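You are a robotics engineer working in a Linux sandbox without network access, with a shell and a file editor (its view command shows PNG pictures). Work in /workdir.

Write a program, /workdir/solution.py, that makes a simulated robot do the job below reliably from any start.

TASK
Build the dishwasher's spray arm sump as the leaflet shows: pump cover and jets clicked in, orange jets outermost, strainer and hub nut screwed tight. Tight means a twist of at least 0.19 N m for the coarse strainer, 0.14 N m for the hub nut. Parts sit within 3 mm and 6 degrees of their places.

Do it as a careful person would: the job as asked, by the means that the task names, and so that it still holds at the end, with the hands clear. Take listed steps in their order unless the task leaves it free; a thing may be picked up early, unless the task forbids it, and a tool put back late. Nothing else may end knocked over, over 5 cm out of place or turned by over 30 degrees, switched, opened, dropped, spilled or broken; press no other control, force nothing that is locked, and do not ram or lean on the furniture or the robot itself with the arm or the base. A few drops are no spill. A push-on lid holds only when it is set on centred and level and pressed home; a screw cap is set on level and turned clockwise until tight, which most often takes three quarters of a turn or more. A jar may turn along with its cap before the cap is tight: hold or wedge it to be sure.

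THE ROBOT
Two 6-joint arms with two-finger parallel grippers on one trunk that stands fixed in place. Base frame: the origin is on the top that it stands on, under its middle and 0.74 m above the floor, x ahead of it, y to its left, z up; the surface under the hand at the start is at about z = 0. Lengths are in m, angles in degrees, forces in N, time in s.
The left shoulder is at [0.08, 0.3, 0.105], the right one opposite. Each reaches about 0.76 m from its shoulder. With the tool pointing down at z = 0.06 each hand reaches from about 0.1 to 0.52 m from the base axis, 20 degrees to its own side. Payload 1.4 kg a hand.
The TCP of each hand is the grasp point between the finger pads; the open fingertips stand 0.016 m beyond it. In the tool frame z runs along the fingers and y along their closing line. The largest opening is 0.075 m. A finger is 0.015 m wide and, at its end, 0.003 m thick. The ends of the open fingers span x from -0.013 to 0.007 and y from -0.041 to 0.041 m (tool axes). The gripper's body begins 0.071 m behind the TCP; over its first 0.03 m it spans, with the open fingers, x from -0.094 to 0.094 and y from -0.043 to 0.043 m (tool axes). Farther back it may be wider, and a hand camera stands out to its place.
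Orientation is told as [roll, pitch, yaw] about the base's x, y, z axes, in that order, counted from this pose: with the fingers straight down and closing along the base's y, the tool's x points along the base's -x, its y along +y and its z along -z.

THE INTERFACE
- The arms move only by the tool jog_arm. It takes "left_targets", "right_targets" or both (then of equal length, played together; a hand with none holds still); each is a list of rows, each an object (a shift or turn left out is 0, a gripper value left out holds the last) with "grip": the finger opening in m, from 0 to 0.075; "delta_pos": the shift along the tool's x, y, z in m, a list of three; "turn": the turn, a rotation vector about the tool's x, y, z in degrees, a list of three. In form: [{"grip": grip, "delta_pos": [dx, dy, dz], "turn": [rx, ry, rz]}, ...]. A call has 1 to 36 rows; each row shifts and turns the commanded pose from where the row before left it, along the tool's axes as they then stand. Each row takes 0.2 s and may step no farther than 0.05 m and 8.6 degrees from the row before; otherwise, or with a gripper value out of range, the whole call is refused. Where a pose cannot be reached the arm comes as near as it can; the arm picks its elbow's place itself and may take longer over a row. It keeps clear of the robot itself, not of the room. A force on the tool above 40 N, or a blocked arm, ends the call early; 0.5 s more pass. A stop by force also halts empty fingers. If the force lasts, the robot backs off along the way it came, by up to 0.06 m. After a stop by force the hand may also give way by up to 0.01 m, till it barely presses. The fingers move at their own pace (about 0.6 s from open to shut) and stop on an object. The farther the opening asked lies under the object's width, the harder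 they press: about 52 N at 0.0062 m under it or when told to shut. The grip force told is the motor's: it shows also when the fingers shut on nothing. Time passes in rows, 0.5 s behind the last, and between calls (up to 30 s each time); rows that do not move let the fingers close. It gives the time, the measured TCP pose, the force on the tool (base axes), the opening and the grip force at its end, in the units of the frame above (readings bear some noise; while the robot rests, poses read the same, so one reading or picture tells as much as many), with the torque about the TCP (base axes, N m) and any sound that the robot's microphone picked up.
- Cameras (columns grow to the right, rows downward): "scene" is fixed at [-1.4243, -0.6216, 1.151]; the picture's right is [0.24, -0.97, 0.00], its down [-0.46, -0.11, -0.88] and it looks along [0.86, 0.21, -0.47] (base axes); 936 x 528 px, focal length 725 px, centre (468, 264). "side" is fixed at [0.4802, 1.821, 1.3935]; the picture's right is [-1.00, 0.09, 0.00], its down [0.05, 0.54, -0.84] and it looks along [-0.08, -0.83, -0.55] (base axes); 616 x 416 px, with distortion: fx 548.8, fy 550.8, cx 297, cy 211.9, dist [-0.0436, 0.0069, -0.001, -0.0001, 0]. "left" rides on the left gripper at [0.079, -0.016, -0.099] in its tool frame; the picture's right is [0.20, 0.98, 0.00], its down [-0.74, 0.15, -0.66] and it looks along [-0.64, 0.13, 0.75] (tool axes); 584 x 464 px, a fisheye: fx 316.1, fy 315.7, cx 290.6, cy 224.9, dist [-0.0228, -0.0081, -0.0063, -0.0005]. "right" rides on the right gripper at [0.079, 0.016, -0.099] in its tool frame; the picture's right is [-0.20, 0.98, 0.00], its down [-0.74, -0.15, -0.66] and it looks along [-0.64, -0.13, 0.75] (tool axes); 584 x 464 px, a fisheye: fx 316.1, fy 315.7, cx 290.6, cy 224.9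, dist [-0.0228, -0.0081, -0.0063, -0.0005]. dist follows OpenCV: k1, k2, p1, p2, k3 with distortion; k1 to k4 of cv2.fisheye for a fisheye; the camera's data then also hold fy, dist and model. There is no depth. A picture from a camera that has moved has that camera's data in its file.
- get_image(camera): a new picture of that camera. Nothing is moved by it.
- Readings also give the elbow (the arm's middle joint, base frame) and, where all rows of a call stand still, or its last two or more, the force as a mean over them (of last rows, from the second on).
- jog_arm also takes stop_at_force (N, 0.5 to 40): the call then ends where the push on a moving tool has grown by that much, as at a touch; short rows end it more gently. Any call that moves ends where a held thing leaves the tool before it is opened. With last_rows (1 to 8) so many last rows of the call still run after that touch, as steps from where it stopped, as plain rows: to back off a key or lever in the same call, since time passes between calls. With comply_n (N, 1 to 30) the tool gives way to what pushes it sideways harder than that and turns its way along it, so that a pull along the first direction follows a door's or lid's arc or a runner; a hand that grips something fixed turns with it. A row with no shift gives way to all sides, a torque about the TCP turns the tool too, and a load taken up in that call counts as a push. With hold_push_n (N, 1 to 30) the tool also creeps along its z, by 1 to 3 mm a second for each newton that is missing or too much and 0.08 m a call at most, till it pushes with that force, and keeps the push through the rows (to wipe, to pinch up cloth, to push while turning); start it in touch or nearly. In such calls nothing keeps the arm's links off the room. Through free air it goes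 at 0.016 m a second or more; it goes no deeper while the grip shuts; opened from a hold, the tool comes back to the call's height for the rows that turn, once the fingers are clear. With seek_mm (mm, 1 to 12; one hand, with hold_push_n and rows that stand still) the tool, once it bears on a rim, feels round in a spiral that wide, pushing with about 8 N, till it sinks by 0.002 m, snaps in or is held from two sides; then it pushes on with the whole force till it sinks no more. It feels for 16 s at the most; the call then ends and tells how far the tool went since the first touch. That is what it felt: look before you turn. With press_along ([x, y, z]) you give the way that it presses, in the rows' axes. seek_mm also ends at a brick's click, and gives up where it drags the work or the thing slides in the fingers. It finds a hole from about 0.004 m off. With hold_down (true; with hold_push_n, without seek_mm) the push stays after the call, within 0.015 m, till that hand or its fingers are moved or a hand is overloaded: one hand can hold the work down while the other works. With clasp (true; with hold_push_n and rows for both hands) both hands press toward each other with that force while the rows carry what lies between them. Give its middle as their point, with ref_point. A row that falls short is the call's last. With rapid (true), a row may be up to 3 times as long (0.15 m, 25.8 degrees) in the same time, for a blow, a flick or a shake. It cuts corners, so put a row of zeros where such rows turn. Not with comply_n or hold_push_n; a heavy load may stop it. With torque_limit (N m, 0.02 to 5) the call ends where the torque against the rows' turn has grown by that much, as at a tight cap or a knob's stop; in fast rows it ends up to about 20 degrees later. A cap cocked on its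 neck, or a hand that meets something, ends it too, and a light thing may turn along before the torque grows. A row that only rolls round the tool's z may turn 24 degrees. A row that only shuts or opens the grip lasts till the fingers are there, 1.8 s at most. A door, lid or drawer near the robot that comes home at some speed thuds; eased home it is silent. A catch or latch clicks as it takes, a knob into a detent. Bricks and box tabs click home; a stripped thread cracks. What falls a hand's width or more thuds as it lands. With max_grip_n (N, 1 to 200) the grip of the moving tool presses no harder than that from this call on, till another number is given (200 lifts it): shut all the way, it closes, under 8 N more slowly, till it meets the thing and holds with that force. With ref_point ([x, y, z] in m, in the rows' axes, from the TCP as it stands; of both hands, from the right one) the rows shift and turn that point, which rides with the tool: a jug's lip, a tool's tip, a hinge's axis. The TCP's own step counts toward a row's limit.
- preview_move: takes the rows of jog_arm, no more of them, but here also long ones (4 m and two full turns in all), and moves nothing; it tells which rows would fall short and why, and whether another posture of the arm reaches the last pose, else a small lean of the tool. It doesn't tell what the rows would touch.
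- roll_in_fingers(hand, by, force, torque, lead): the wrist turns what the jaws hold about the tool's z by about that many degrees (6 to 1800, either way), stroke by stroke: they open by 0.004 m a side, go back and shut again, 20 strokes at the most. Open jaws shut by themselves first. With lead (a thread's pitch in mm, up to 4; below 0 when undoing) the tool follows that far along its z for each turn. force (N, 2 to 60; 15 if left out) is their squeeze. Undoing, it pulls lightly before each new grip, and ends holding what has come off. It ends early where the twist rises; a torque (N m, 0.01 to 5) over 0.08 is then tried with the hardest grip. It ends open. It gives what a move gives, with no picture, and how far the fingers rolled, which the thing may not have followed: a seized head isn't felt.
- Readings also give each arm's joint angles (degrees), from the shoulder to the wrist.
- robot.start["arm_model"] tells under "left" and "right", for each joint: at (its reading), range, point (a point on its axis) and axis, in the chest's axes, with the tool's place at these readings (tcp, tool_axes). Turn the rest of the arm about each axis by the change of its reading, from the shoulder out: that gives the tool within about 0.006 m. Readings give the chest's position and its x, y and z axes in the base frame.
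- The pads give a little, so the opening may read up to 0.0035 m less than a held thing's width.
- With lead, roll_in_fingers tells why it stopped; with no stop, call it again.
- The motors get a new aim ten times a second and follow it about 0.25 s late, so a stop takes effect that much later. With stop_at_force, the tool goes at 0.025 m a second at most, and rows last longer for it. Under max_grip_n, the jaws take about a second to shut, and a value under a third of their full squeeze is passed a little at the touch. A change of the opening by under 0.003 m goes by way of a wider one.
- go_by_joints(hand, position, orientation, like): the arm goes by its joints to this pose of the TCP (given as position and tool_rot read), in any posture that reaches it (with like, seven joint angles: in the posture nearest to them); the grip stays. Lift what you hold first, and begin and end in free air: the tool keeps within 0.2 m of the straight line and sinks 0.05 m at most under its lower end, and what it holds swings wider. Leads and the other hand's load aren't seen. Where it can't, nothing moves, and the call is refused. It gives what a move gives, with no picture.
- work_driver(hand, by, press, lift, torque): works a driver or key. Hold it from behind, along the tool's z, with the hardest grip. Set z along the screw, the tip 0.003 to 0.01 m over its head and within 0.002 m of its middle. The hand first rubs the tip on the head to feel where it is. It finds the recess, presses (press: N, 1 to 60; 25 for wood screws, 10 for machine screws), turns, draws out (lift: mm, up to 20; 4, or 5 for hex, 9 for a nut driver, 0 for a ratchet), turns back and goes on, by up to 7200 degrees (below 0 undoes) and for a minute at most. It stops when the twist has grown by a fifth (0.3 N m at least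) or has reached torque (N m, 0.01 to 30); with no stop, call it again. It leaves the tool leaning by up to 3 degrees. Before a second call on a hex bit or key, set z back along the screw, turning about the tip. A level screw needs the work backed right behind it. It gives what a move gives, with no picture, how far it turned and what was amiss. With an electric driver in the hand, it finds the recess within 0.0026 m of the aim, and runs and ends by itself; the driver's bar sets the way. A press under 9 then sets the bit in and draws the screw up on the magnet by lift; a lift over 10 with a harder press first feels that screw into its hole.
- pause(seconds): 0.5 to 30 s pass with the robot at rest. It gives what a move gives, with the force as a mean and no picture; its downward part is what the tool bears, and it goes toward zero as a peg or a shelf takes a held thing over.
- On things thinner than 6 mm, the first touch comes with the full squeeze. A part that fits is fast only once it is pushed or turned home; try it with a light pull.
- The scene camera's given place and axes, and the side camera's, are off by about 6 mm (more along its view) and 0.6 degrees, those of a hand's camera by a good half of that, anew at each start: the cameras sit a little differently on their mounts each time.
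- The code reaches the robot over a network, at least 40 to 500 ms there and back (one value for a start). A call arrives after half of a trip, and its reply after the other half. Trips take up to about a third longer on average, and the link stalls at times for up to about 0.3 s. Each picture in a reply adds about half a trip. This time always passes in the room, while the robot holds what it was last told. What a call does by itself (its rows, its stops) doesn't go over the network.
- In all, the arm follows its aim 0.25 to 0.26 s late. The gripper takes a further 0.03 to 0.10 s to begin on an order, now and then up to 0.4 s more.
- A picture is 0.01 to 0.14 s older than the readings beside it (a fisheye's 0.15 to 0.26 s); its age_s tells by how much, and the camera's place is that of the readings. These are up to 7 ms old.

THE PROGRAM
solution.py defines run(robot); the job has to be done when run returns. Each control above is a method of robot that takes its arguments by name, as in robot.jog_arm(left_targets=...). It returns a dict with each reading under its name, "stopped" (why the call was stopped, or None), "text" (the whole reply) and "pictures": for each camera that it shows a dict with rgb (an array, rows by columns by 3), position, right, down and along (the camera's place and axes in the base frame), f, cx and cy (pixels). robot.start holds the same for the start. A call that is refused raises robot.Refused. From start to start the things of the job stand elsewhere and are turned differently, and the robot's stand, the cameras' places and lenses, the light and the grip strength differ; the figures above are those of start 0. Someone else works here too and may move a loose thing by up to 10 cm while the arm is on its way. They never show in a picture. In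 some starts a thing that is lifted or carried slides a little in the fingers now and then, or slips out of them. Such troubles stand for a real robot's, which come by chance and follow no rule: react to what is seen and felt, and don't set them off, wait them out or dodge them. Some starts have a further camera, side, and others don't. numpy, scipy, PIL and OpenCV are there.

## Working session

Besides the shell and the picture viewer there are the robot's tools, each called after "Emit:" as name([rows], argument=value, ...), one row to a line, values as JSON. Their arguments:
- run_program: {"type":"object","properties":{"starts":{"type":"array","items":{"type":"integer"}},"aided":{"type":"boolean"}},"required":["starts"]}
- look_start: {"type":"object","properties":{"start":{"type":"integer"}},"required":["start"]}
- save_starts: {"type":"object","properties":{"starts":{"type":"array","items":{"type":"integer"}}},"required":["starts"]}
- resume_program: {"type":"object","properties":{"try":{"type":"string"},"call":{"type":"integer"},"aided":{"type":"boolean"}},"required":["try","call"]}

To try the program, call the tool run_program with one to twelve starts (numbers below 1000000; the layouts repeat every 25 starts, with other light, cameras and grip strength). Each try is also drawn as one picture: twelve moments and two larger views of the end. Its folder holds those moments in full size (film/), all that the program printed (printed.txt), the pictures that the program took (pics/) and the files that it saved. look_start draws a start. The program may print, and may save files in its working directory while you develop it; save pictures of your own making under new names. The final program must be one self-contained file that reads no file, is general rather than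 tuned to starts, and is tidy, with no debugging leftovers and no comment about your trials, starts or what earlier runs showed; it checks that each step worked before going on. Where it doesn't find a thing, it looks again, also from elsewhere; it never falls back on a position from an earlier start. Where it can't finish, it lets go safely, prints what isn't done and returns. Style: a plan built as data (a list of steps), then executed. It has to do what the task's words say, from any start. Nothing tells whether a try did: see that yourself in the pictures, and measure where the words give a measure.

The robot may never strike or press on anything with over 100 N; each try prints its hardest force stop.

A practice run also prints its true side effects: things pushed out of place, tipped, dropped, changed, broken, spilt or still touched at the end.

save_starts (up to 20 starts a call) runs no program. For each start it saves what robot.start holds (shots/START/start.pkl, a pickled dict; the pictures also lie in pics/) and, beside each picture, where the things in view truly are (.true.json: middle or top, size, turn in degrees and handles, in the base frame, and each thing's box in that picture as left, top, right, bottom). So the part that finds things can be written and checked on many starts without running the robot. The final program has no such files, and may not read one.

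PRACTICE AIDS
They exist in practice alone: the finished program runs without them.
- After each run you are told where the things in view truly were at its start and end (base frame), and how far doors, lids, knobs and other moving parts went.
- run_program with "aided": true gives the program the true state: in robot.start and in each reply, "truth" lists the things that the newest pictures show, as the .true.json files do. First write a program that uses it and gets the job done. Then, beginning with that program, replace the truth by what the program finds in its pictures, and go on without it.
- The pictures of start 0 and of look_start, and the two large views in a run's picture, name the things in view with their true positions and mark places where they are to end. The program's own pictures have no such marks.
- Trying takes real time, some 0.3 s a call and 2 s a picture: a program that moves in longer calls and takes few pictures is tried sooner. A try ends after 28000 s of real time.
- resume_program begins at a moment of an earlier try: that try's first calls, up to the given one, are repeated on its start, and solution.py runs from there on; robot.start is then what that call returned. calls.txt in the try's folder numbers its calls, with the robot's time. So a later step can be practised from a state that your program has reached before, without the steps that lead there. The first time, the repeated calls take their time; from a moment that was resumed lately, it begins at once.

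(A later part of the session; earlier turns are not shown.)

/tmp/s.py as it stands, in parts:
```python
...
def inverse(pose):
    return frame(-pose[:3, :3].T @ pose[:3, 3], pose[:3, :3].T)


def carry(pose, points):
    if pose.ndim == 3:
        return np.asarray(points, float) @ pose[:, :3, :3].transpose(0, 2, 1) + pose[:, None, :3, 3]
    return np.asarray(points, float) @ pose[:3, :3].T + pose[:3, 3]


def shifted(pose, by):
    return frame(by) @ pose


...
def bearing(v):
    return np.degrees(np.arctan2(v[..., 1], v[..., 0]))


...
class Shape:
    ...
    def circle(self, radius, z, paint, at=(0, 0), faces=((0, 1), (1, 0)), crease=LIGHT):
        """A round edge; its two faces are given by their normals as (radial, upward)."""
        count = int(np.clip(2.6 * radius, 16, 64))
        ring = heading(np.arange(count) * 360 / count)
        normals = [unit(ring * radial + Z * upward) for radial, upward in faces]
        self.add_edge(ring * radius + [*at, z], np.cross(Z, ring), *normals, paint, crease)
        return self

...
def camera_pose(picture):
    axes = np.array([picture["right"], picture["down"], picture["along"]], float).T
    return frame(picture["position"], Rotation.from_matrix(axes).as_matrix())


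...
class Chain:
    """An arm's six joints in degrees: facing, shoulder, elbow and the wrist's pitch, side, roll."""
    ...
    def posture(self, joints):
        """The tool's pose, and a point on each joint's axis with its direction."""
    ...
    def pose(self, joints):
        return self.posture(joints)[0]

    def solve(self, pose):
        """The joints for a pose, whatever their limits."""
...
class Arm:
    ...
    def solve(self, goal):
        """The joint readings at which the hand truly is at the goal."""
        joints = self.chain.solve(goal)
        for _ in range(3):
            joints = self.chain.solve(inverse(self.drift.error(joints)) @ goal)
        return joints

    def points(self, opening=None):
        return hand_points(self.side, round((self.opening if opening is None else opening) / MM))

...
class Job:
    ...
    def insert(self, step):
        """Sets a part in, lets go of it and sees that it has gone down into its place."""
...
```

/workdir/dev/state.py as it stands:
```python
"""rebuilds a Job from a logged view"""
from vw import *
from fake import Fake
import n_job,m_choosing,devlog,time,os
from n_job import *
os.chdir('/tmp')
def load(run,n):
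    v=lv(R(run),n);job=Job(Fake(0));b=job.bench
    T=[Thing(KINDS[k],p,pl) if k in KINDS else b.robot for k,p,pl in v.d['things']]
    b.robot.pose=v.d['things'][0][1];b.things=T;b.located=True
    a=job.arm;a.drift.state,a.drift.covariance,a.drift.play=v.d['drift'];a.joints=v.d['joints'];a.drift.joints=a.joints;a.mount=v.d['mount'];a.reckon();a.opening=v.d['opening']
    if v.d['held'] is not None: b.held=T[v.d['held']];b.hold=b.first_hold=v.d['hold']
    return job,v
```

Emit:
run_program(starts=[215,218,190,168,159,167,172], aided=true)

```text
start 215: the program ran to its end; ended at 1345 s after 806 calls; force stops 0; side effects: none; picture: runs/030_start215/film.png
truly, at the start (base frame, m): pump impeller middle [0.209, -0.314, 0.02], turned 148.0 degrees; check valve middle [0.323, -0.5, 0.035], turned -90.0 degrees; steel screen middle [0.373, 0.195, 0.039], turned 0.0 degrees; fine filter middle [0.481, -0.36, 0.049], turned -90.0 degrees; thrust washer middle [0.263, -0.498, 0.028], turned -90.0 degrees; new spray arm middle [0.273, -0.17, 0.026], turned -90.0 degrees; pump cover middle [0.18, -0.376, 0.014], turned -174.0 degrees; coarse strainer middle [0.453, -0.567, 0.031], turned 2.0 degrees; hub nut middle [0.447, -0.49, 0.029], turned 95.0 degrees; drive jet middle [0.265, -0.403, 0.033], turned -90.0 degrees; wash jet middle [0.323, -0.355, 0.033], turned -90.0 degrees; wash jet middle [0.323, -0.451, 0.033], turned -90.0 degrees; wash jet middle [0.265, -0.355, 0.033], turned -90.0 degrees; wash jet middle [0.265, -0.451, 0.033], turned -90.0 degrees; drive jet middle [0.323, -0.403, 0.033], turned -90.0 degrees; steel brush cup middle [0.253, -0.61, 0.043], turned 0.0 degrees
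truly, at the end (base frame, m): steel screen middle [0.424, -0.157, 0.081], turned -90.0 degrees; fine filter middle [0.415, -0.084, 0.057], turned -46.0 degrees; new spray arm middle [0.459, -0.158, 0.124], turned 89.0 degrees; pump cover middle [0.432, -0.226, 0.043], turned 169.0 degrees; coarse strainer middle [0.416, -0.084, 0.079], turned 160.0 degrees; hub nut middle [0.458, -0.158, 0.144], turned -168.0 degrees; drive jet middle [0.458, -0.29, 0.135], turned -36.0 degrees; wash jet middle [0.458, -0.25, 0.135], turned 43.0 degrees; wash jet middle [0.46, -0.066, 0.136], turned -13.0 degrees; wash jet middle [0.458, -0.21, 0.135], turned -125.0 degrees; wash jet middle [0.459, -0.106, 0.136], turned -18.0 degrees; drive jet middle [0.46, -0.026, 0.136], turned 47.0 degrees; dishwasher sump middle [0.426, -0.158, 0.083], turned -90.0 degrees; small soap bottle middle [0.338, -0.615, 0.059], turned -90.0 degrees; sump board middle [0.368, -0.139, 0.017], turned -89.0 degrees; steel brush cup middle [0.253, -0.61, 0.043], turned 0.0 degrees
The sump is built.

start 218: the program ran to its end; ended at 1714 s after 886 calls; force stops 0; side effects: none; picture: runs/030_start218/film.png
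truly, at the start (base frame, m): pump impeller middle [0.183, -0.508, 0.012], turned 16.0 degrees; check valve middle [0.323, -0.5, 0.035], turned -90.0 degrees; steel screen middle [0.373, 0.195, 0.039], turned 0.0 degrees; fine filter middle [0.481, -0.36, 0.049], turned -90.0 degrees; thrust washer middle [0.263, -0.498, 0.028], turned -90.0 degrees; new spray arm middle [0.196, -0.05, 0.023], turned 136.0 degrees; pump cover middle [0.487, -0.558, 0.014], turned -54.0 degrees; coarse strainer middle [0.478, -0.46, 0.049], turned -90.0 degrees; hub nut middle [0.152, -0.297, 0.011], turned -94.0 degrees; drive jet middle [0.265, -0.403, 0.033], turned -90.0 degrees; wash jet middle [0.323, -0.355, 0.033], turned -90.0 degrees; wash jet middle [0.323, -0.451, 0.033], turned -90.0 degrees; wash jet middle [0.265, -0.355, 0.033], turned -90.0 degrees; wash jet middle [0.265, -0.451, 0.033], turned -90.0 degrees; drive jet middle [0.323, -0.403, 0.033], turned -90.0 degrees; steel brush cup middle [0.253, -0.61, 0.043], turned 0.0 degrees
truly, at the end (base frame, m): steel screen middle [0.449, -0.158, 0.081], turned -92.0 degrees; fine filter middle [0.441, -0.085, 0.058], turned -81.0 degrees; new spray arm middle [0.48, -0.16, 0.124], turned 88.0 degrees; pump cover middle [0.451, -0.227, 0.043], turned -14.0 degrees; coarse strainer middle [0.44, -0.084, 0.079], turned -35.0 degrees; hub nut middle [0.48, -0.16, 0.144], turned -49.0 degrees; drive jet middle [0.484, -0.028, 0.136], turned 78.0 degrees; wash jet middle [0.483, -0.068, 0.136], turned -83.0 degrees; wash jet middle [0.479, -0.212, 0.135], turned -48.0 degrees; wash jet middle [0.478, -0.252, 0.135], turned -33.0 degrees; wash jet middle [0.482, -0.108, 0.136], turned 11.0 degrees; drive jet middle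 [0.477, -0.292, 0.135], turned 29.0 degrees; dishwasher sump middle [0.448, -0.159, 0.083], turned -92.0 degrees; small soap bottle middle [0.338, -0.615, 0.059], turned -90.0 degrees; sump board middle [0.391, -0.137, 0.017], turned -92.0 degrees; steel brush cup middle [0.253, -0.61, 0.043], turned 0.0 degrees
The sump is built.

start 190: the program ran to its end; ended at 1384 s after 799 calls; force stops 0; side effects: none; picture: runs/030_start190/film.png
truly, at the start (base frame, m): pump impeller middle [0.209, -0.314, 0.02], turned 148.0 degrees; check valve middle [0.323, -0.5, 0.035], turned -90.0 degrees; steel screen middle [0.373, 0.195, 0.039], turned 0.0 degrees; fine filter middle [0.481, -0.36, 0.049], turned -90.0 degrees; thrust washer middle [0.263, -0.498, 0.028], turned -90.0 degrees; new spray arm middle [0.273, -0.17, 0.026], turned -90.0 degrees; pump cover middle [0.18, -0.376, 0.014], turned -174.0 degrees; coarse strainer middle [0.453, -0.567, 0.031], turned 2.0 degrees; hub nut middle [0.447, -0.49, 0.029], turned 95.0 degrees; drive jet middle [0.265, -0.403, 0.033], turned -90.0 degrees; wash jet middle [0.323, -0.355, 0.033], turned -90.0 degrees; wash jet middle [0.323, -0.451, 0.033], turned -90.0 degrees; wash jet middle [0.265, -0.355, 0.033], turned -90.0 degrees; wash jet middle [0.265, -0.451, 0.033], turned -90.0 degrees; drive jet middle [0.323, -0.403, 0.033], turned -90.0 degrees; steel brush cup middle [0.253, -0.61, 0.043], turned 0.0 degrees
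truly, at the end (base frame, m): pump impeller middle [0.435, -0.227, 0.038], turned -166.0 degrees; steel screen middle [0.428, -0.159, 0.081], turned -90.0 degrees; fine filter middle [0.419, -0.085, 0.058], turned -83.0 degrees; new spray arm middle [0.463, -0.16, 0.125], turned -91.0 degrees; pump cover middle [0.435, -0.227, 0.043], turned 177.0 degrees; coarse strainer middle [0.42, -0.085, 0.079], turned 176.0 degrees; hub nut middle [0.462, -0.16, 0.144], turned -172.0 degrees; drive jet middle [0.464, -0.028, 0.136], turned 30.0 degrees; wash jet middle [0.464, -0.068, 0.136], turned -47.0 degrees; wash jet middle [0.462, -0.212, 0.136], turned -95.0 degrees; wash jet middle [0.463, -0.108, 0.136], turned -46.0 degrees; wash jet middle [0.462, -0.252, 0.135], turned 34.0 degrees; drive jet middle [0.461, -0.292, 0.135], turned 1.0 degrees; small soap bottle middle [0.338, -0.615, 0.059], turned -90.0 degrees; dishwasher sump middle [0.43, -0.159, 0.083], turned -90.0 degrees; steel brush cup middle [0.253, -0.61, 0.043], turned 0.0 degrees
The sump is built.

start 168: the program ran to its end; ended at 1746 s after 874 calls; force stops 0; side effects: none; picture: runs/030_start168/film.png
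truly, at the start (base frame, m): pump impeller middle [0.183, -0.508, 0.012], turned 16.0 degrees; check valve middle [0.323, -0.5, 0.035], turned -90.0 degrees; steel screen middle [0.373, 0.195, 0.039], turned 0.0 degrees; fine filter middle [0.481, -0.36, 0.049], turned -90.0 degrees; thrust washer middle [0.263, -0.498, 0.028], turned -90.0 degrees; new spray arm middle [0.196, -0.05, 0.023], turned 136.0 degrees; pump cover middle [0.487, -0.558, 0.014], turned -54.0 degrees; coarse strainer middle [0.478, -0.46, 0.049], turned -90.0 degrees; drive jet middle [0.265, -0.403, 0.033], turned -90.0 degrees; wash jet middle [0.323, -0.355, 0.033], turned -90.0 degrees; wash jet middle [0.323, -0.451, 0.033], turned -90.0 degrees; wash jet middle [0.265, -0.355, 0.033], turned -90.0 degrees; wash jet middle [0.265, -0.451, 0.033], turned -90.0 degrees; drive jet middle [0.323, -0.403, 0.033], turned -90.0 degrees; steel brush cup middle [0.253, -0.61, 0.043], turned 0.0 degrees; dish towel middle [0.511, 0.316, 0.022], its own corners [[0.38, 0.371, 0.003], [0.47, 0.332, 0.001], [0.645, 0.288, 0.002], [0.508, 0.222, 0.0]], 22% lying open
truly, at the end (base frame, m): steel screen middle [0.43, -0.161, 0.081], turned -90.0 degrees; fine filter middle [0.42, -0.087, 0.057], turned -60.0 degrees; new spray arm middle [0.462, -0.16, 0.124], turned 91.0 degrees; coarse strainer middle [0.42, -0.086, 0.079], turned -14.0 degrees; hub nut middle [0.462, -0.16, 0.144], turned 155.0 degrees; drive jet middle [0.459, -0.028, 0.136], turned -29.0 degrees; wash jet middle [0.46, -0.068, 0.136], turned 63.0 degrees; wash jet middle [0.461, -0.108, 0.136], turned -58.0 degrees; wash jet middle [0.464, -0.252, 0.135], turned 3.0 degrees; wash jet middle [0.463, -0.212, 0.135],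 turned 1.0 degrees; drive jet middle [0.464, -0.292, 0.135], turned -42.0 degrees; small soap bottle middle [0.338, -0.615, 0.059], turned -90.0 degrees; dishwasher sump middle [0.43, -0.16, 0.083], turned -90.0 degrees; steel brush cup middle [0.253, -0.61, 0.043], turned 0.0 degrees; sump board middle [0.373, -0.14, 0.017], turned -90.0 degrees; dish towel middle [0.511, 0.315, 0.021], its own corners [[0.38, 0.371, 0.003], [0.47, 0.332, 0.001], [0.645, 0.288, 0.002], [0.507, 0.222, 0.0]], 22% lying open
click the pump cover: the pump cover cannot be set in as it is held
The sump is built.

start 159: the program ran to its end; ended at 1383 s after 830 calls; force stops 0; side effects: none; picture: runs/030_start159/film.png
truly, at the start (base frame, m): pump impeller middle [0.491, -0.427, 0.03], turned 7.0 degrees; check valve middle [0.323, -0.5, 0.035], turned -90.0 degrees; steel screen middle [0.373, 0.195, 0.039], turned 0.0 degrees; fine filter middle [0.481, -0.36, 0.049], turned -90.0 degrees; thrust washer middle [0.263, -0.498, 0.028], turned -90.0 degrees; new spray arm middle [0.198, -0.142, 0.021], turned 109.0 degrees; pump cover middle [0.391, -0.345, 0.032], turned -90.0 degrees; coarse strainer middle [0.187, -0.449, 0.031], turned 31.0 degrees; hub nut middle [0.425, -0.548, 0.011], turned -46.0 degrees; drive jet middle [0.265, -0.403, 0.033], turned -90.0 degrees; wash jet middle [0.323, -0.355, 0.033], turned -90.0 degrees; wash jet middle [0.323, -0.451, 0.033], turned -90.0 degrees; wash jet middle [0.265, -0.355, 0.033], turned -90.0 degrees; wash jet middle [0.265, -0.451, 0.033], turned -90.0 degrees; drive jet middle [0.323, -0.403, 0.033], turned -90.0 degrees; steel brush cup middle [0.253, -0.61, 0.043], turned 0.0 degrees
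truly, at the end (base frame, m): pump impeller middle [0.435, -0.228, 0.038], turned -105.0 degrees; check valve middle [0.39, -0.164, 0.045], turned 101.0 degrees; steel screen middle [0.429, -0.161, 0.081], turned -90.0 degrees; fine filter middle [0.419, -0.087, 0.057], turned -86.0 degrees; thrust washer middle [0.462, -0.16, 0.114], turned -43.0 degrees; new spray arm middle [0.463, -0.161, 0.124], turned 90.0 degrees; pump cover middle [0.435, -0.228, 0.043], turned -69.0 degrees; coarse strainer middle [0.42, -0.086, 0.079], turned 62.0 degrees; hub nut middle [0.462, -0.16, 0.144], turned 82.0 degrees; drive jet middle [0.464, -0.029, 0.136], turned -36.0 degrees; wash jet middle [0.462, -0.253, 0.135], turned 5.0 degrees; wash jet middle [0.462, -0.213, 0.135], turned -154.0 degrees; wash jet middle [0.463, -0.069, 0.136], turned -36.0 degrees; wash jet middle [0.463, -0.109, 0.136], turned 3.0 degrees; drive jet middle [0.462, -0.293, 0.135], turned 10.0 degrees; small soap bottle middle [0.338, -0.615, 0.059], turned -90.0 degrees
The sump is built.

start 167: the program ran to its end; ended at 1510 s after 801 calls; force stops 0; side effects: none; picture: runs/030_start167/film.png
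truly, at the start (base frame, m): pump impeller middle [0.427, -0.579, 0.012], turned -70.0 degrees; check valve middle [0.323, -0.5, 0.035], turned -90.0 degrees; steel screen middle [0.373, 0.195, 0.039], turned 0.0 degrees; fine filter middle [0.481, -0.36, 0.049], turned -90.0 degrees; thrust washer middle [0.263, -0.498, 0.028], turned -90.0 degrees; new spray arm middle [0.273, -0.17, 0.026], turned -90.0 degrees; pump cover middle [0.17, -0.213, 0.014], turned -11.0 degrees; coarse strainer middle [0.424, -0.46, 0.049], turned -100.0 degrees; hub nut middle [0.197, -0.495, 0.016], turned 67.0 degrees; drive jet middle [0.265, -0.403, 0.033], turned -90.0 degrees; wash jet middle [0.323, -0.355, 0.033], turned -90.0 degrees; wash jet middle [0.323, -0.451, 0.033], turned -90.0 degrees; wash jet middle [0.265, -0.355, 0.033], turned -90.0 degrees; wash jet middle [0.265, -0.451, 0.033], turned -90.0 degrees; drive jet middle [0.323, -0.403, 0.033], turned -90.0 degrees; steel brush cup middle [0.253, -0.61, 0.043], turned 0.0 degrees
truly, at the end (base frame, m): steel screen middle [0.432, -0.159, 0.081], turned -91.0 degrees; fine filter middle [0.421, -0.086, 0.057], turned -75.0 degrees; new spray arm middle [0.463, -0.16, 0.124], turned 90.0 degrees; coarse strainer middle [0.422, -0.086, 0.079], turned 65.0 degrees; hub nut middle [0.463, -0.16, 0.144], turned -79.0 degrees; wash jet middle [0.464, -0.108, 0.135], turned -11.0 degrees; wash jet middle [0.463, -0.212, 0.135], turned -151.0 degrees; wash jet middle [0.463, -0.252, 0.135], turned 15.0 degrees; drive jet middle [0.463, -0.292, 0.135], turned -32.0 degrees; small soap bottle middle [0.338, -0.615, 0.059], turned -90.0 degrees; dishwasher sump middle [0.431, -0.16, 0.083], turned -90.0 degrees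; steel brush cup middle [0.253, -0.61, 0.043], turned 0.0 degrees; sump board middle [0.373, -0.14, 0.017], turned -90.0 degrees; dish towel middle [0.511, 0.315, 0.021], its own corners [[0.38, 0.371, 0.003], [0.47, 0.332, 0.001], [0.645, 0.288, 0.002], [0.508, 0.222, 0.0]], 23% lying open; spray arm sump leaflet middle [0.643, -0.125, 0.133], turned -90.0 degrees; bamboo caddy middle [0.64, -0.565, 0.02], turned 0.0 degrees
The sump is built.

start 172: the program ran to its end; ended at 1514 s after 778 calls; force stops 0; side effects: none; picture: runs/030_start172/film.png
truly, at the start (base frame, m): pump impeller middle [0.195, -0.506, 0.012], turned 164.0 degrees; check valve middle [0.323, -0.5, 0.035], turned -90.0 degrees; steel screen middle [0.373, 0.195, 0.039], turned 0.0 degrees; fine filter middle [0.481, -0.36, 0.049], turned -90.0 degrees; thrust washer middle [0.263, -0.498, 0.028], turned -90.0 degrees; new spray arm middle [0.204, -0.158, 0.022], turned 111.0 degrees; pump cover middle [0.196, -0.358, 0.023], turned 49.0 degrees; coarse strainer middle [0.454, -0.466, 0.049], turned -115.0 degrees; hub nut middle [0.416, -0.571, 0.011], turned 112.0 degrees; drive jet middle [0.265, -0.403, 0.033], turned -90.0 degrees; wash jet middle [0.323, -0.355, 0.033], turned -90.0 degrees; wash jet middle [0.323, -0.451, 0.033], turned -90.0 degrees; wash jet middle [0.265, -0.355, 0.033], turned -90.0 degrees; wash jet middle [0.265, -0.451, 0.033], turned -90.0 degrees; drive jet middle [0.323, -0.403, 0.033], turned -90.0 degrees; steel brush cup middle [0.253, -0.61, 0.043], turned 0.0 degrees
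truly, at the end (base frame, m): pump impeller middle [0.436, -0.228, 0.039], turned 167.0 degrees; steel screen middle [0.431, -0.16, 0.081], turned -90.0 degrees; fine filter middle [0.421, -0.086, 0.058], turned -88.0 degrees; new spray arm middle [0.462, -0.159, 0.125], turned 90.0 degrees; pump cover middle [0.435, -0.227, 0.043], turned 78.0 degrees; coarse strainer middle [0.42, -0.085, 0.08], turned -29.0 degrees; hub nut middle [0.462, -0.16, 0.144], turned -154.0 degrees; wash jet middle [0.462, -0.107, 0.136], turned 34.0 degrees; wash jet middle [0.463, -0.251, 0.136], turned -27.0 degrees; wash jet middle [0.462, -0.211, 0.136], turned 16.0 degrees; drive jet middle [0.463, -0.291, 0.136], turned 6.0 degrees; small soap bottle middle [0.338, -0.615, 0.059], turned -90.0 degrees; dishwasher sump middle [0.43, -0.159, 0.083], turned -90.0 degrees; steel brush cup middle [0.253, -0.61, 0.043], turned 0.0 degrees; sump board middle [0.373, -0.14, 0.018], turned -90.0 degrees; dish towel middle [0.511, 0.315, 0.022], its own corners [[0.38, 0.371, 0.003], [0.47, 0.332, 0.001], [0.645, 0.288, 0.002], [0.508, 0.222, 0.0]], 22% lying open
insert the impeller: the impeller is not where it was
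The sump is built.
```

```bash
cd /workdir; dev/tp 030; grep -n "^shove\|  shoves\|  find \|  lay " runs/030_*/dev.txt | awk -F: '$2>150' | cut -c6-190; cat dev/knocks.py; dev/py knocks.py 030 2>&1 | tail -30
```

```text
030_start159: ivalve: iimpeller:t90 ccover:t167 iscreen:t230 ifilter:t285 sstrainer:t336 iwasher:t496 iarm:t558 snut:t608 aarm:t1028 cjet:t1054 cjet:t1097 aarm:t1140 cjet:t1145 cjet:t1198 aarm:t1246 cjet:t1250 cjet:t1300 aarm:t1362 END t1383 cpu 109.81
030_start167: ivalve: iimpeller:t97 ccover:t170 iscreen:t242 ifilter:t298 sstrainer:t353 iwasher:t535 iarm:t585 snut:t646 aarm:t1152 cjet:t1179 cjet:t1229 aarm:t1284 cjet:t1288 cjet:t1332 aarm:t1385 cjet:t1390 cjet:t1433 aarm:t1473 END t1510 cpu 111.36
030_start168: ivalve: iimpeller:t99 ccover:t146 [the pump cover cannot be set in as it is held ] ccover1:t169 iscreen:t259 ifilter:t351 sstrainer:t438 iwasher:t593 iarm:t645 snut:t725 aarm:t1361 cjet:t1389 cjet:t1433 aarm:t1490 cjet:t1495 cjet:t1544 aarm:t1602 cjet:t1608 cjet:t1654 aarm:t1706 END t1746 cpu 118.04
030_start172: ivalve: iimpeller:t111 [the impeller is not where it was ] iimpeller1:t119 ccover:t199 iscreen:t331 ifilter:t391 sstrainer:t446 iwasher:t606 iarm:t661 snut:t721 aarm:t1152 cjet:t1174 cjet:t1230 aarm:t1287 cjet:t1291 cjet:t1335 aarm:t1385 cjet:t1389 cjet:t1442 aarm:t1506 END t1514 cpu 91.07
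030_start190: ivalve: iimpeller:t93 ccover:t155 iscreen:t202 ifilter:t256 sstrainer:t340 iwasher:t478 iarm:t548 snut:t590 aarm:t1014 cjet:t1038 cjet:t1090 aarm:t1142 cjet:t1146 cjet:t1197 aarm:t1254 cjet:t1258 cjet:t1298 aarm:t1346 END t1384 cpu 96.06
030_start215: ivalve: iimpeller:t91 ccover:t181 iscreen:t226 ifilter:t282 sstrainer:t332 iwasher:t468 iarm:t535 snut:t584 aarm:t1003 cjet:t1032 cjet:t1071 aarm:t1116 cjet:t1120 cjet:t1180 aarm:t1228 cjet:t1233 cjet:t1278 aarm:t1324 END t1345 cpu 95.79
030_start218: ivalve: iimpeller:t142 ccover:t210 iscreen:t253 ifilter:t312 sstrainer:t362 iwasher:t542 iarm:t599 snut:t659 aarm:t1304 cjet:t1331 cjet:t1384 aarm:t1455 cjet:t1459 cjet:t1508 aarm:t1561 cjet:t1565 cjet:t1612 aarm:t1671 END t1714 cpu 104.01
030_start159/dev.txt:178:  shoves 12 15 [89.0 -19.0 -32.9 0.0 35.4 61.2 -70.7] [87.6 -26.9 26.9 0.0 41.7 5.1 -90.8] [87.5 -34.0 -58.9 0.0 35.4 61.2 -70.7]
030_start159/dev.txt:179:shove impeller [-19.0 -32.9 0.0] tool z [35.4 61.2 -70.7] joints [-23.1 38.2 63.7 71.2 44.6 80.3]
030_start159/dev.txt:198:  find impeller [74.4 48.4 482.0 -444.8 31.9 0.6]
030_start159/dev.txt:288:  shoves 39 15 [110.0 0.0 38.0 0.0 0.0 42.3 -90.6] [109.8 -9.8 36.7 0.0 -4.5 16.8 -98.5] [107.3 -19.0 32.9 0.0 4.4 -7.5 -99.6]
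030_start159/dev.txt:289:shove pump cover [0.0 38.0 0.0] tool z [0.0 42.3 -90.6] joints [-31.2 33.6 75.3 84.7 21.2 -56.2]
030_start159/dev.txt:307:  find pump cover [79.3 218.9 392.3 -320.3 31.5 3.2]
030_start159/dev.txt:540:  shoves 25 15 [110.3 9.8 36.7 0.0 4.5 16.8 -98.5] [107.5 -9.8 36.7 0.0 0.0 0.0 -100.0] [106.9 0.0 38.0 0.0 8.4 25.9 -96.2]
030_start159/dev.txt:541:shove coarse strainer [9.8 36.7 0.0] tool z [4.5 16.8 -98.5] joints [-69.2 10.0 107.0 71.1 5.8 -35.4]
030_start159/dev.txt:558:  find coarse strainer [74.6 176.1 195.5 -424.7 33.8 3.2]
030_start159/dev.txt:890:  shoves 15 15 [105.8 38.0 0.0 0.0 -0.0 -42.3 -90.6] [105.0 -36.7 -9.8 0.0 16.8 4.5 -98.5] [103.1 36.7 9.8 0.0 4.5 -16.8 -98.5]
030_start159/dev.txt:891:shove hub nut [38.0 0.0 0.0] tool z [-0.0 -42.3 -90.6] joints [-31.5 26.7 81.4 58.2 -21.1 -55.9]
030_start159/dev.txt:909:  find hub nut [87.7 88.6 456.8 -545.3 12.2 1.5]
030_start167/dev.txt:167:  shoves 52 15 [114.1 9.8 36.7 0.0 16.8 -4.5 -98.5] [114.0 0.0 38.0 0.0 -0.0 -25.9 -96.6] [114.0 -19.0 32.9 0.0 12.9 -22.4 -96.6]
030_start167/dev.txt:168:shove impeller [9.8 36.7 0.0] tool z [16.8 -4.5 -98.5] joints [-41.4 48.1 45.1 77.8 4.4 26.1]
030_start167/dev.txt:189:  find impeller [77.4 127.6 429.1 -560.5 13.6 0.6]
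030_start167/dev.txt:259:  shoves 40 15 [110.4 -0.0 -38.0 0.0 -0.0 -42.3 -90.6] [109.9 9.8 -36.7 0.0 12.9 -48.3 -86.6] [108.7 19.0 -32.9 0.0 12.9 -22.4 -96.6]
030_start167/dev.txt:260:shove pump cover [-0.0 -38.0 0.0] tool z [-0.0 -42.3 -90.6] joints [66.0 14.6 109.1 79.3 -9.9 22.0]
030_start167/dev.txt:278:  find pump cover [73.4 202.6 169.4 -244.0 13.7 1.3]
030_start167/dev.txt:487:  shoves 73 15 [110.2 -9.8 -36.7 0.0 -4.5 -16.8 -98.5] [109.9 -0.0 -38.0 0.0 -0.0 -25.9 -96.6] [108.8 32.9 19.0 0.0 36.6 21.1 -90.6]
030_start167/dev.txt:488:shove coarse strainer [-9.8 -36.7 0.0] tool z [-4.5 -16.8 -98.5] joints [-7.7 29.5 75.3 76.5 -9.9 82.6]
030_start167/dev.txt:505:  find coarse strainer [79.1 191.4 415.3 -485.2 50.5 3.8]
030_start167/dev.txt:824:  shoves 24 15 [106.9 0.0 38.0 0.0 8.4 25.9 -96.2] [106.3 -0.0 -38.0 0.0 8.4 -25.9 -96.2] [105.9 -9.8 36.7 0.0 48.3 12.9 -86.6]
030_start167/dev.txt:825:shove hub nut [0.0 38.0 0.0] tool z [8.4 25.9 -96.2] joints [-75.0 12.4 104.4 76.5 8.5 -103.3]
030_start167/dev.txt:844:  find hub nut [81.0 125.6 189.2 -474.4 17.3 89.5]
030_start167/dev.txt:846:  lay 235.76 [322.5 52.5 33.7] axis [33.0 -8.9 94.0]
030_start167/dev.txt:885:  find hub nut [88.5 78.8 323.4 52.1 27.5 2.4]
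030_start168/dev.txt:258:  lay 247.03 [310.0 35.0 31.8] axis [0.0 0.0 100.0]
030_start168/dev.txt:279:  find pump cover [73.8 225.2 310.5 32.4 33.8 3.1]
030_start168/dev.txt:880:  lay 0
030_start168/dev.txt:881:  shoves 15 15 [87.9 -0.0 -68.0 0.0 -44.4 -32.1 -83.7] [85.4 -0.0 -98.0 0.0 -54.5 5.6 -83.7] [85.4 -17.6 -65.7 0.0 -44.4 -32.1 -83.7]
030_start168/dev.txt:882:shove hub nut [-0.0 -68.0 0.0] tool z [-44.4 -32.1 -83.7] joints [20.9 6.0 121.8 84.5 -8.1 -49.2]
030_start168/dev.txt:900:  find hub nut [87.9 123.9 143.2 -353.6 12.2 178.1]
030_start168/dev.txt:902:  lay 170.61 [280.0 -285.0 34.1] axis [70.7 -70.7 0.0]
030_start168/dev.txt:950:  find hub nut []
030_start168/dev.txt:1003:  find hub nut [64.9 92.8 280.3 -283.4 33.0 90.0]
030_start168/dev.txt:1005:  lay 227.86 [322.5 52.5 33.7] axis [34.2 0.0 94.0]
030_start168/dev.txt:1049:  find hub nut []
030_start168/dev.txt:1078:  find hub nut [83.2 110.7 320.9 49.3 29.9 1.3]
030_start172/dev.txt:231:  find impeller [76.1 197.0 135.8 -524.0 12.4 0.4]
030_start172/dev.txt:299:  lay 239.77 [297.5 37.5 31.8] axis [0.0 0.0 100.0]
030_start172/dev.txt:339:  find pump cover [77.7 212.8 302.8 35.0 31.5 2.2]
030_start190/dev.txt:185:  lay 0
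030_start190/dev.txt:186:  shoves 3 15 [89.0 0.0 68.0 0.0 -25.9 -25.0 -93.3] [88.8 0.0 98.0 0.0 -25.9 -25.0 -93.3] [84.8 0.0 128.0 0.0 -20.7 -22.9 -95.1]
030_start190/dev.txt:187:shove impeller [0.0 68.0 0.0] tool z [-25.9 -25.0 -93.3] joints [-13.4 -8.4 122.6 77.6 -17.6 -80.4]
030_start190/dev.txt:206:  find impeller [75.6 126.2 161.1 -277.6 14.0 0.7]
030_start215/dev.txt:191:  lay 210.38 [345.0 35.0 36.9] axis [48.3 -12.9 86.6]
030_start215/dev.txt:233:  find impeller [74.2 130.6 340.1 34.0 34.6 0.7]
030_start218/dev.txt:838:  lay 0
030_start218/dev.txt:839:  shoves 18 15 [89.1 17.6 65.7 0.0 -44.4 -32.1 -83.7] [88.4 25.4 94.7 0.0 -44.4 -32.1 -83.7] [88.0 -0.0 -68.0 0.0 -44.4 -32.1 -83.7]
030_start218/dev.txt:840:shove hub nut [17.6 65.7 0.0] tool z [-44.4 -32.1 -83.7] joints [2.6 0.4 127.2 81.1 -17.5 -33.1]
030_start218/dev.txt:858:  find hub nut [73.1 112.6 146.3 -291.5 11.5 177.6]
030_start218/dev.txt:860:  lay 133.73 [160.0 -27.5 17.4] axis [-25.0 93.3 -25.9]
030_start218/dev.txt:900:  find hub nut []
030_start218/dev.txt:929:  find hub nut [83.8 159.1 156.7 -41.2 15.3 91.3]
030_start218/dev.txt:931:  lay 232.64 [325.0 50.0 33.7] axis [34.2 0.0 94.0]
030_start218/dev.txt:976:  find hub nut []
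030_start218/dev.txt:1005:  find hub nut [96.7 118.9 314.6 46.4 29.2 0.7]
import re,glob,sys,numpy as np
for f in sorted(sum((glob.glob('/workdir/runs/%s_*/dev.txt'%r) for r in sys.argv[1:]),[])):
    step='';last=-9;lay=''
    for l in open(f):
        if l.startswith('====='): step=l[6:].strip()
        if l.startswith(('grasp','seat ','  lay')): lay=l.split()[0]
        m=re.match(r'\s+c(\d+) r t(\d+) \[(.*?)\] w(\S+) g(\S+) F \[(.*?)\] T\[(.*?)\]',l)
        if m:
            n=int(m[1]);F=np.array(m[6].split(),float);T=np.array(m[7].split(),float)
            if np.linalg.norm(T)>0.85 or np.linalg.norm(F)>27:
                if n-last>6: print(f.split('/')[-2],step,'|',lay,'c%d'%n,m[3],'w',m[4],'F',F,'T',T)
                last=n
030_start159 screw coarse strainer 0 | grasp c300 412.0 -79.3 110.9 w 41.2 F [-6.3 -6.2 -3.6] T [ 0.6  -0.33  0.67]
030_start168 screw hub nut 0 | grasp c663 456.5 -169.2 154.9 w 31.1 F [-1.1 -5.4  0.4] T [0.33 0.1  0.79]
030_start190 screw coarse strainer 0 | grasp c277 419.4 -88.2 110.9 w 11.5 F [-4.3 -5.8 -2.9] T [ 0.23 -0.08  0.86]
```

```bash
cd /workdir; cat > /tmp/k.py <<'E'
import glob,pickle,sys,numpy as np
for run in sys.argv[1:]:
    last=None;out=[]
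    for p in sorted(glob.glob('/workdir/runs/%s/v/*.pkl'%run)):
        d=pickle.load(open(p,'rb'))
        for t in d['truth'] or []:
            if t['name']=='dishwasher sump':
                c=np.array(t['centre'])*1000
                if last is None or np.abs(c-last).max()>1.5: out.append('%d:%s'%(int(p[-8:-4]),c[:2].round()));last=c
    print(run,*out)
E
python3 /tmp/k.py 030_start218 030_start215; sed -n 840,858p runs/030_start218/dev.txt | cut -c1-200; sed -n 895,900p runs/030_start218/dev.txt | cut -c1-200;  sed -n 1040,1049p runs/030_start168/dev.txt | cut -c1-200
```

```text
030_start218 3:[ 431. -160.] 377:[ 449. -159.]
030_start215 3:[ 431. -160.] 413:[ 426. -158.]
shove hub nut [17.6 65.7 0.0] tool z [-44.4 -32.1 -83.7] joints [2.6 0.4 127.2 81.1 -17.5 -33.1]
    c370 r t667 [134.1 -322.8 65.0] w7.4 g0 F [0.7 0.3 1.6] T[0.06 0.11 0.01] lag [0.7 1.2 0.7 -1.2 -0.7 -0.9]  
  look 371 0.95 17 moved [0.0 0.0 0.0] [0.0 0.0 0.0] resid [1.9 0.5 -0.2] 
  sight hub nut 0.81 62 by [-2.5 -1.6 0.6] [-0.4 -1.2 0.2] at [144.7 -298.5 12.4] TRUE [152.0 -297.0 11.0] tilt 180 yaw -94.0 err [-4.9 0.1 0.8]
    c372 r t670 [133.7 -324.7 33.9] w7.4 g0 F [0.7 -0.8 2.8] T[0.07 0.05 -0.02] lag [0.1 1.0 0.7 -0.4 -0.8 -0.5]  
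  miss [-0.7 -0.6 -11.4 -0.1 0.3 0.4] way [1.0 1.0 1.0 -1.0 -1.0 -1.0] fr [3.4 11.3 6.6 5.4 6.0 7.6]
    c373 r t672 [133.7 -324.9 22.4] w7.4 g0 F [0.2 -1.4 1.7] T[0.08 0.09 0.00] lag [0.5 1.2 0.7 -0.4 -0.7 -0.8]  
  miss [-0.7 -0.4 0.1 -0.0 0.3 0.3] way [1.0 1.0 1.0 -1.0 -1.0 -1.0] fr [3.4 11.3 6.6 5.4 6.0 7.6]
    c374 r t676 [118.4 -272.3 38.2] w7.4 g0 F [-8.8 -6.3 1.3] T[-0.19 0.48 0.07] lag [0.2 1.6 -3.4 -5.5 1.0 -0.8]  the right forearm leant on something, up to 15 N
    c375 r t678 [153.2 -265.1 53.9] w7.4 g0 F [-1.2 1.0 -3.0] T[0.02 -0.09 -0.08] lag [-0.7 0.3 0.1 7.9 -1.0 0.5]  the right forearm leant on something, up to 13 N
    c376 r t680 [153.6 -265.4 97.4] w75.0 g0 F [1.2 2.5 1.1] T[-0.04 -0.05 -0.09] lag [-0.6 -0.8 1.2 0.0 0.6 0.7]  
  look 377 0.60 193 moved [-4.8 -2.7 -0.2] [-0.4 0.6 -0.1] resid [-0.7 -0.3 0.1] 
    c378 r t684 [190.0 -255.0 165.0] w75.0 g0 F [-0.2 -0.4 -2.2] T[-0.04 0.04 0.06] lag [-0.2 -1.0 -0.9 -1.6 0.7 -0.5]  
  look 379 0.54 280 moved [-3.8 -1.2 -1.2] [-0.4 0.4 0.7] resid [-1.1 -0.3 -0.2] 
   spot hub nut 0.94 [147.5 -295.0 0.0] 0
     tilt 0 [(38, (0.74), 1)]
     tilt 90 [(34, (0.71), 79), (22, (0.6), 79), (15, (0.53), 82)]
     tilt 180 [(51, (0.73), 178)]
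  find hub nut [73.1 112.6 146.3 -291.5 11.5 177.6]
  look 403 0.85 70 moved [-2.8 -0.6 -1.2] [-0.2 0.2 0.4] resid [-0.7 -0.4 -0.3] 
   spot hub nut 0.76 [155.0 -17.5 0.0] 0
     tilt 0 [(-10, (0.29), 3)]
     tilt 90 [(-14, (0.29), 93), (-19, (0.2), 96), (-26, (0.13), 90)]
     tilt 180 [(-21, (0.25), 179)]
  find hub nut []
  look 464 0.64 237 moved [1.2 -1.7 -1.5] [-0.6 0.0 -0.1] resid [0.5 -0.1 -0.1] 
   spot hub nut 0.54 [295.0 55.0 0.0] 0
     tilt 0 [(-13, (0.15), 2)]
     tilt 90 [(2, (0.43), 92), (0, (0.41), 89), (0, (0.4), 89)]
     tilt 180 [(-16, (0.2), 176)]
   spot hub nut 0.50 [335.0 52.5 0.0] 0
     tilt 0 [(-21, (0.12), 4)]
     tilt 90 [(-20, (0.14), 84), (-21, (0.13), 86), (-21, (0.12), 88)]
     tilt 180 [(-29, (0.14), 178)]
  find hub nut []
```

```bash
cd /workdir; grep -c "leant" runs/0[123]*/dev.txt | grep -v ":0"; grep -h "leant" runs/0[123]*/dev.txt | cut -c1-190 | head -20; cat > /tmp/l.py <<'E'
import sys; sys.path.insert(0,'/workdir/dev')
from state import *
np.set_printoptions(precision=0,suppress=True,linewidth=200)
for run,n,sh in (('030_start218',371,(17.6,65.7,-43)),('030_start218',377,None)):
    job,v=load(run,n); b=job.bench; a=job.arm
    for t in b.things:
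        if t.kind in (SPRAY_ARM,TUB): print(t.kind.name,t.middle*1000,bearing(t.pose[:3,0]),t.placed)
    print([(t['name'],t['centre'],t['yaw'],t['tilt']) for t in v.d['truth'] if 'arm' in t['name'] or 'sump' in t['name']])
    if sh:
      for s in (0,.3,.6,1):
        P=shifted(a.pose,np.array([sh[0]*s,sh[1]*s,sh[2]])*MM); j=a.chain.solve(P); _,pts,_=a.chain.posture(j)
        hp=carry(P,a.points(.007))*1000
        print(s,j,'elbow',pts[2]*1000,'pitch',pts[3]*1000,'side',pts[4]*1000,'max x',hp[hp[:,0].argmax()])
E
dev/py /tmp/l.py; ls runs/030_start218/film
```

```text
runs/015_start76/dev.txt:7
runs/015_start88/dev.txt:2
runs/022_start195/dev.txt:1
runs/030_start218/dev.txt:2
    c211 r t326 [466.0 -616.7 185.7] w70.2 g0 F [2.8 -2.5 2.3] T[0.06 0.04 0.01] lag [-0.7 8.5 -0.3 -0.8 0.1 0.2]  the right forearm leant on something, up to 40 N | stops so far: 1 | stoppe
    c230 r t350 [178.7 -631.1 249.2] w70.2 g0 F [-1.0 0.7 1.8] T[0.12 0.03 0.03] lag [38.4 39.5 -29.4 -20.8 6.3 36.0]  the right forearm leant on something, up to 37 N | stops so far: 2 | st
    c231 r t354 [340.5 -153.2 238.1] w70.2 g0 F [4.0 -0.6 3.2] T[0.02 0.06 0.08] lag [1.0 -1.1 -0.2 0.2 -0.5 -0.5]  the right forearm leant on something, up to 7 N | stops so far: 2
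    c249 r t374 [181.9 -632.6 252.3] w70.2 g0 F [-2.1 5.0 -0.6] T[0.33 0.04 0.03] lag [37.9 42.5 -34.1 -17.1 6.8 37.3]  the right forearm leant on something, up to 38 N | hardest press of ba
    c250 r t378 [343.5 -156.9 234.2] w70.2 g0 F [3.5 -1.2 4.4] T[0.08 0.07 0.11] lag [1.9 -1.7 -0.4 0.3 -0.6 -1.1]  the right forearm leant on something, up to 10 N | hardest press of base, 
    c268 r t399 [183.1 -648.3 244.4] w70.2 g0 F [0.3 -2.7 2.7] T[0.06 0.00 0.08] lag [37.7 42.4 -34.6 -12.2 7.6 41.2]  the right forearm leant on something, up to 22 N | hardest press of bas
    c287 r t424 [258.4 -656.5 205.6] w62.1 g0 F [0.2 -1.1 1.9] T[0.05 0.00 0.06] lag [26.8 25.2 -16.2 -17.0 3.0 25.5]  the right forearm leant on something, up to 13 N | hardest press of bas
    c192 r t307 [436.4 -591.8 182.9] w70.4 g0 F [1.4 -1.1 1.3] T[0.06 -0.04 0.00] lag [-5.3 12.5 -7.3 5.4 3.0 -1.4]  the right forearm leant on something, up to 32 N | stops so far: 1 | stop
    c211 r t334 [180.4 -619.8 253.2] w70.4 g0 F [-1.1 -5.6 5.0] T[0.11 0.01 0.08] lag [31.6 42.9 -33.8 -9.8 9.2 36.9]  the right forearm leant on something, up to 48 N | hardest press of bas
    c167 r t305 [426.1 -616.3 58.8] w62.0 g0 F [3.3 -4.2 1.4] T[0.03 0.08 -0.01] lag [-0.4 1.3 -1.3 0.4 0.6 0.8]  the right forearm leant on something, up to 18 N | stopped in row 6 (right h
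    c374 r t676 [118.4 -272.3 38.2] w7.4 g0 F [-8.8 -6.3 1.3] T[-0.19 0.48 0.07] lag [0.2 1.6 -3.4 -5.5 1.0 -0.8]  the right forearm leant on something, up to 15 N
    c375 r t678 [153.2 -265.1 53.9] w7.4 g0 F [-1.2 1.0 -3.0] T[0.02 -0.09 -0.08] lag [-0.7 0.3 0.1 7.9 -1.0 0.5]  the right forearm leant on something, up to 13 N
tub [ 430. -168.   72.] -1.7325625392849635 True
spray arm [ 464. -169.  123.] 39.44689146769716 True
[('new spray arm', [0.463, -0.16, 0.124], 41.0, 0), ('sump board', [0.373, -0.14, 0.017], -90.0, 0)]
0 [  2.   0. 127.  81. -17. -33.] elbow [  82. -299.  369.] pitch [ 281. -292.  214.] side [ 245. -294.  149.] max x [ 285. -301.  165.]
0.3 [  8.   2. 126.  82. -14. -38.] elbow [  91. -296.  369.] pitch [ 287. -269.  213.] side [ 251. -274.  149.] max x [ 290. -281.  165.]
0.6 [ 13.   5. 124.  83. -11. -43.] elbow [ 100. -291.  368.] pitch [ 293. -246.  212.] side [ 256. -254.  149.] max x [ 295. -261.  165.]
1 [ 20.   8. 120.  84.  -8. -48.] elbow [ 112. -281.  366.] pitch [ 300. -215.  212.] side [ 263. -228.  149.] max x [ 302. -235.  165.]
tub [ 430. -168.   72.] -1.7325625392849635 True
spray arm [ 464. -169.  123.] 39.44689146769716 True
[('new spray arm', [0.481, -0.16, 0.126], 14.0, 6), ('sump board', [0.391, -0.137, 0.017], -92.0, 0), ('dishwasher sump', [0.449, -0.159, 0.083], -92.0, 0)]
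00_0s.png
01_66s.png
02_106s.png
03_167s.png
04_264s.png
05_415s.png
06_579s.png
07_794s.png
08_987s.png
09_1220s.png
10_1425s.png
11_1714s.png
```

```bash
cd /workdir; cat > /tmp/m.py <<'E'
import sys; sys.path.insert(0,'/workdir/dev')
from state import *
import pickle
ims=[]
for n in sorted(os.listdir('/workdir/shots'),key=int):
    st=pickle.load(open(f'/workdir/shots/{n}/start.pkl','rb'))
    if 'side' not in st['pictures']: continue
    p=st['pictures']['side']; C=camera_pose(p)
    c=Chain(st['arm_model']['left'],st['chest position']); j=c.home
    pose,pts,axes=c.posture(j)
    look=C[:3,2]; sq=abs(look@axes[3])
    ims.append((sq/np.linalg.norm(C[:3,3]-pts[4])*p['f'],n,p,C,pts,axes))
ims.sort(key=lambda r:-r[0]); out=[]
for sq,n,p,C,pts,axes in ims[:3]:
    def pr(P):
        q=carry(inverse(C),P); return cv2.projectPoints(q.reshape(-1,3),np.zeros(3),np.zeros(3),np.array([[p['f'],0,p['cx']],[0,p.get('fy',p['f']),p['cy']],[0,0,1.]]),np.array(p.get('dist',[0]*5),float))[0].reshape(-1,2)
    K=6; c0=pr(pts[4])[0]; x0,y0=int(c0[0]-50),int(c0[1]-55)
    im=cv2.warpAffine(np.ascontiguousarray(p['rgb'][...,::-1]),np.array([[K,0,-K*x0],[0,K,-K*y0]],float),(100*K,120*K),flags=cv2.INTER_CUBIC)
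    im=(255*(im/255.)**.6).astype(np.uint8)
    for u in range(-100,101,20):
        for w in range(-100,121,20):
            q=(pr(pts[4]+axes[4]*u*MM-axes[5]*0+np.cross(axes[4],axes[3])*w*MM)[0]-(x0,y0))*K
            cv2.circle(im,tuple(q.astype(int)),4 if u==w==0 else 2,(0,0,255) if u==0 or w==0 else (0,255,255),-1)
    q=(pr(pts[3])[0]-(x0,y0))*K; cv2.circle(im,tuple(q.astype(int)),6,(0,255,0),2)
    print(n,sq,C[:3,2],axes[4]); out.append(im)
cv2.imwrite('/tmp/last.png',np.hstack(out))
E
dev/py /tmp/m.py
```

```text
13 245.8913656718905 [-0.1 -0.8 -0.5] [ 1. -0. -0.]
0 242.52647808763072 [-0.1 -0.8 -0.5] [ 1. -0. -0.]
22 239.71696948632552 [-0.  -0.8 -0.6] [ 1. -0. -0.]
```

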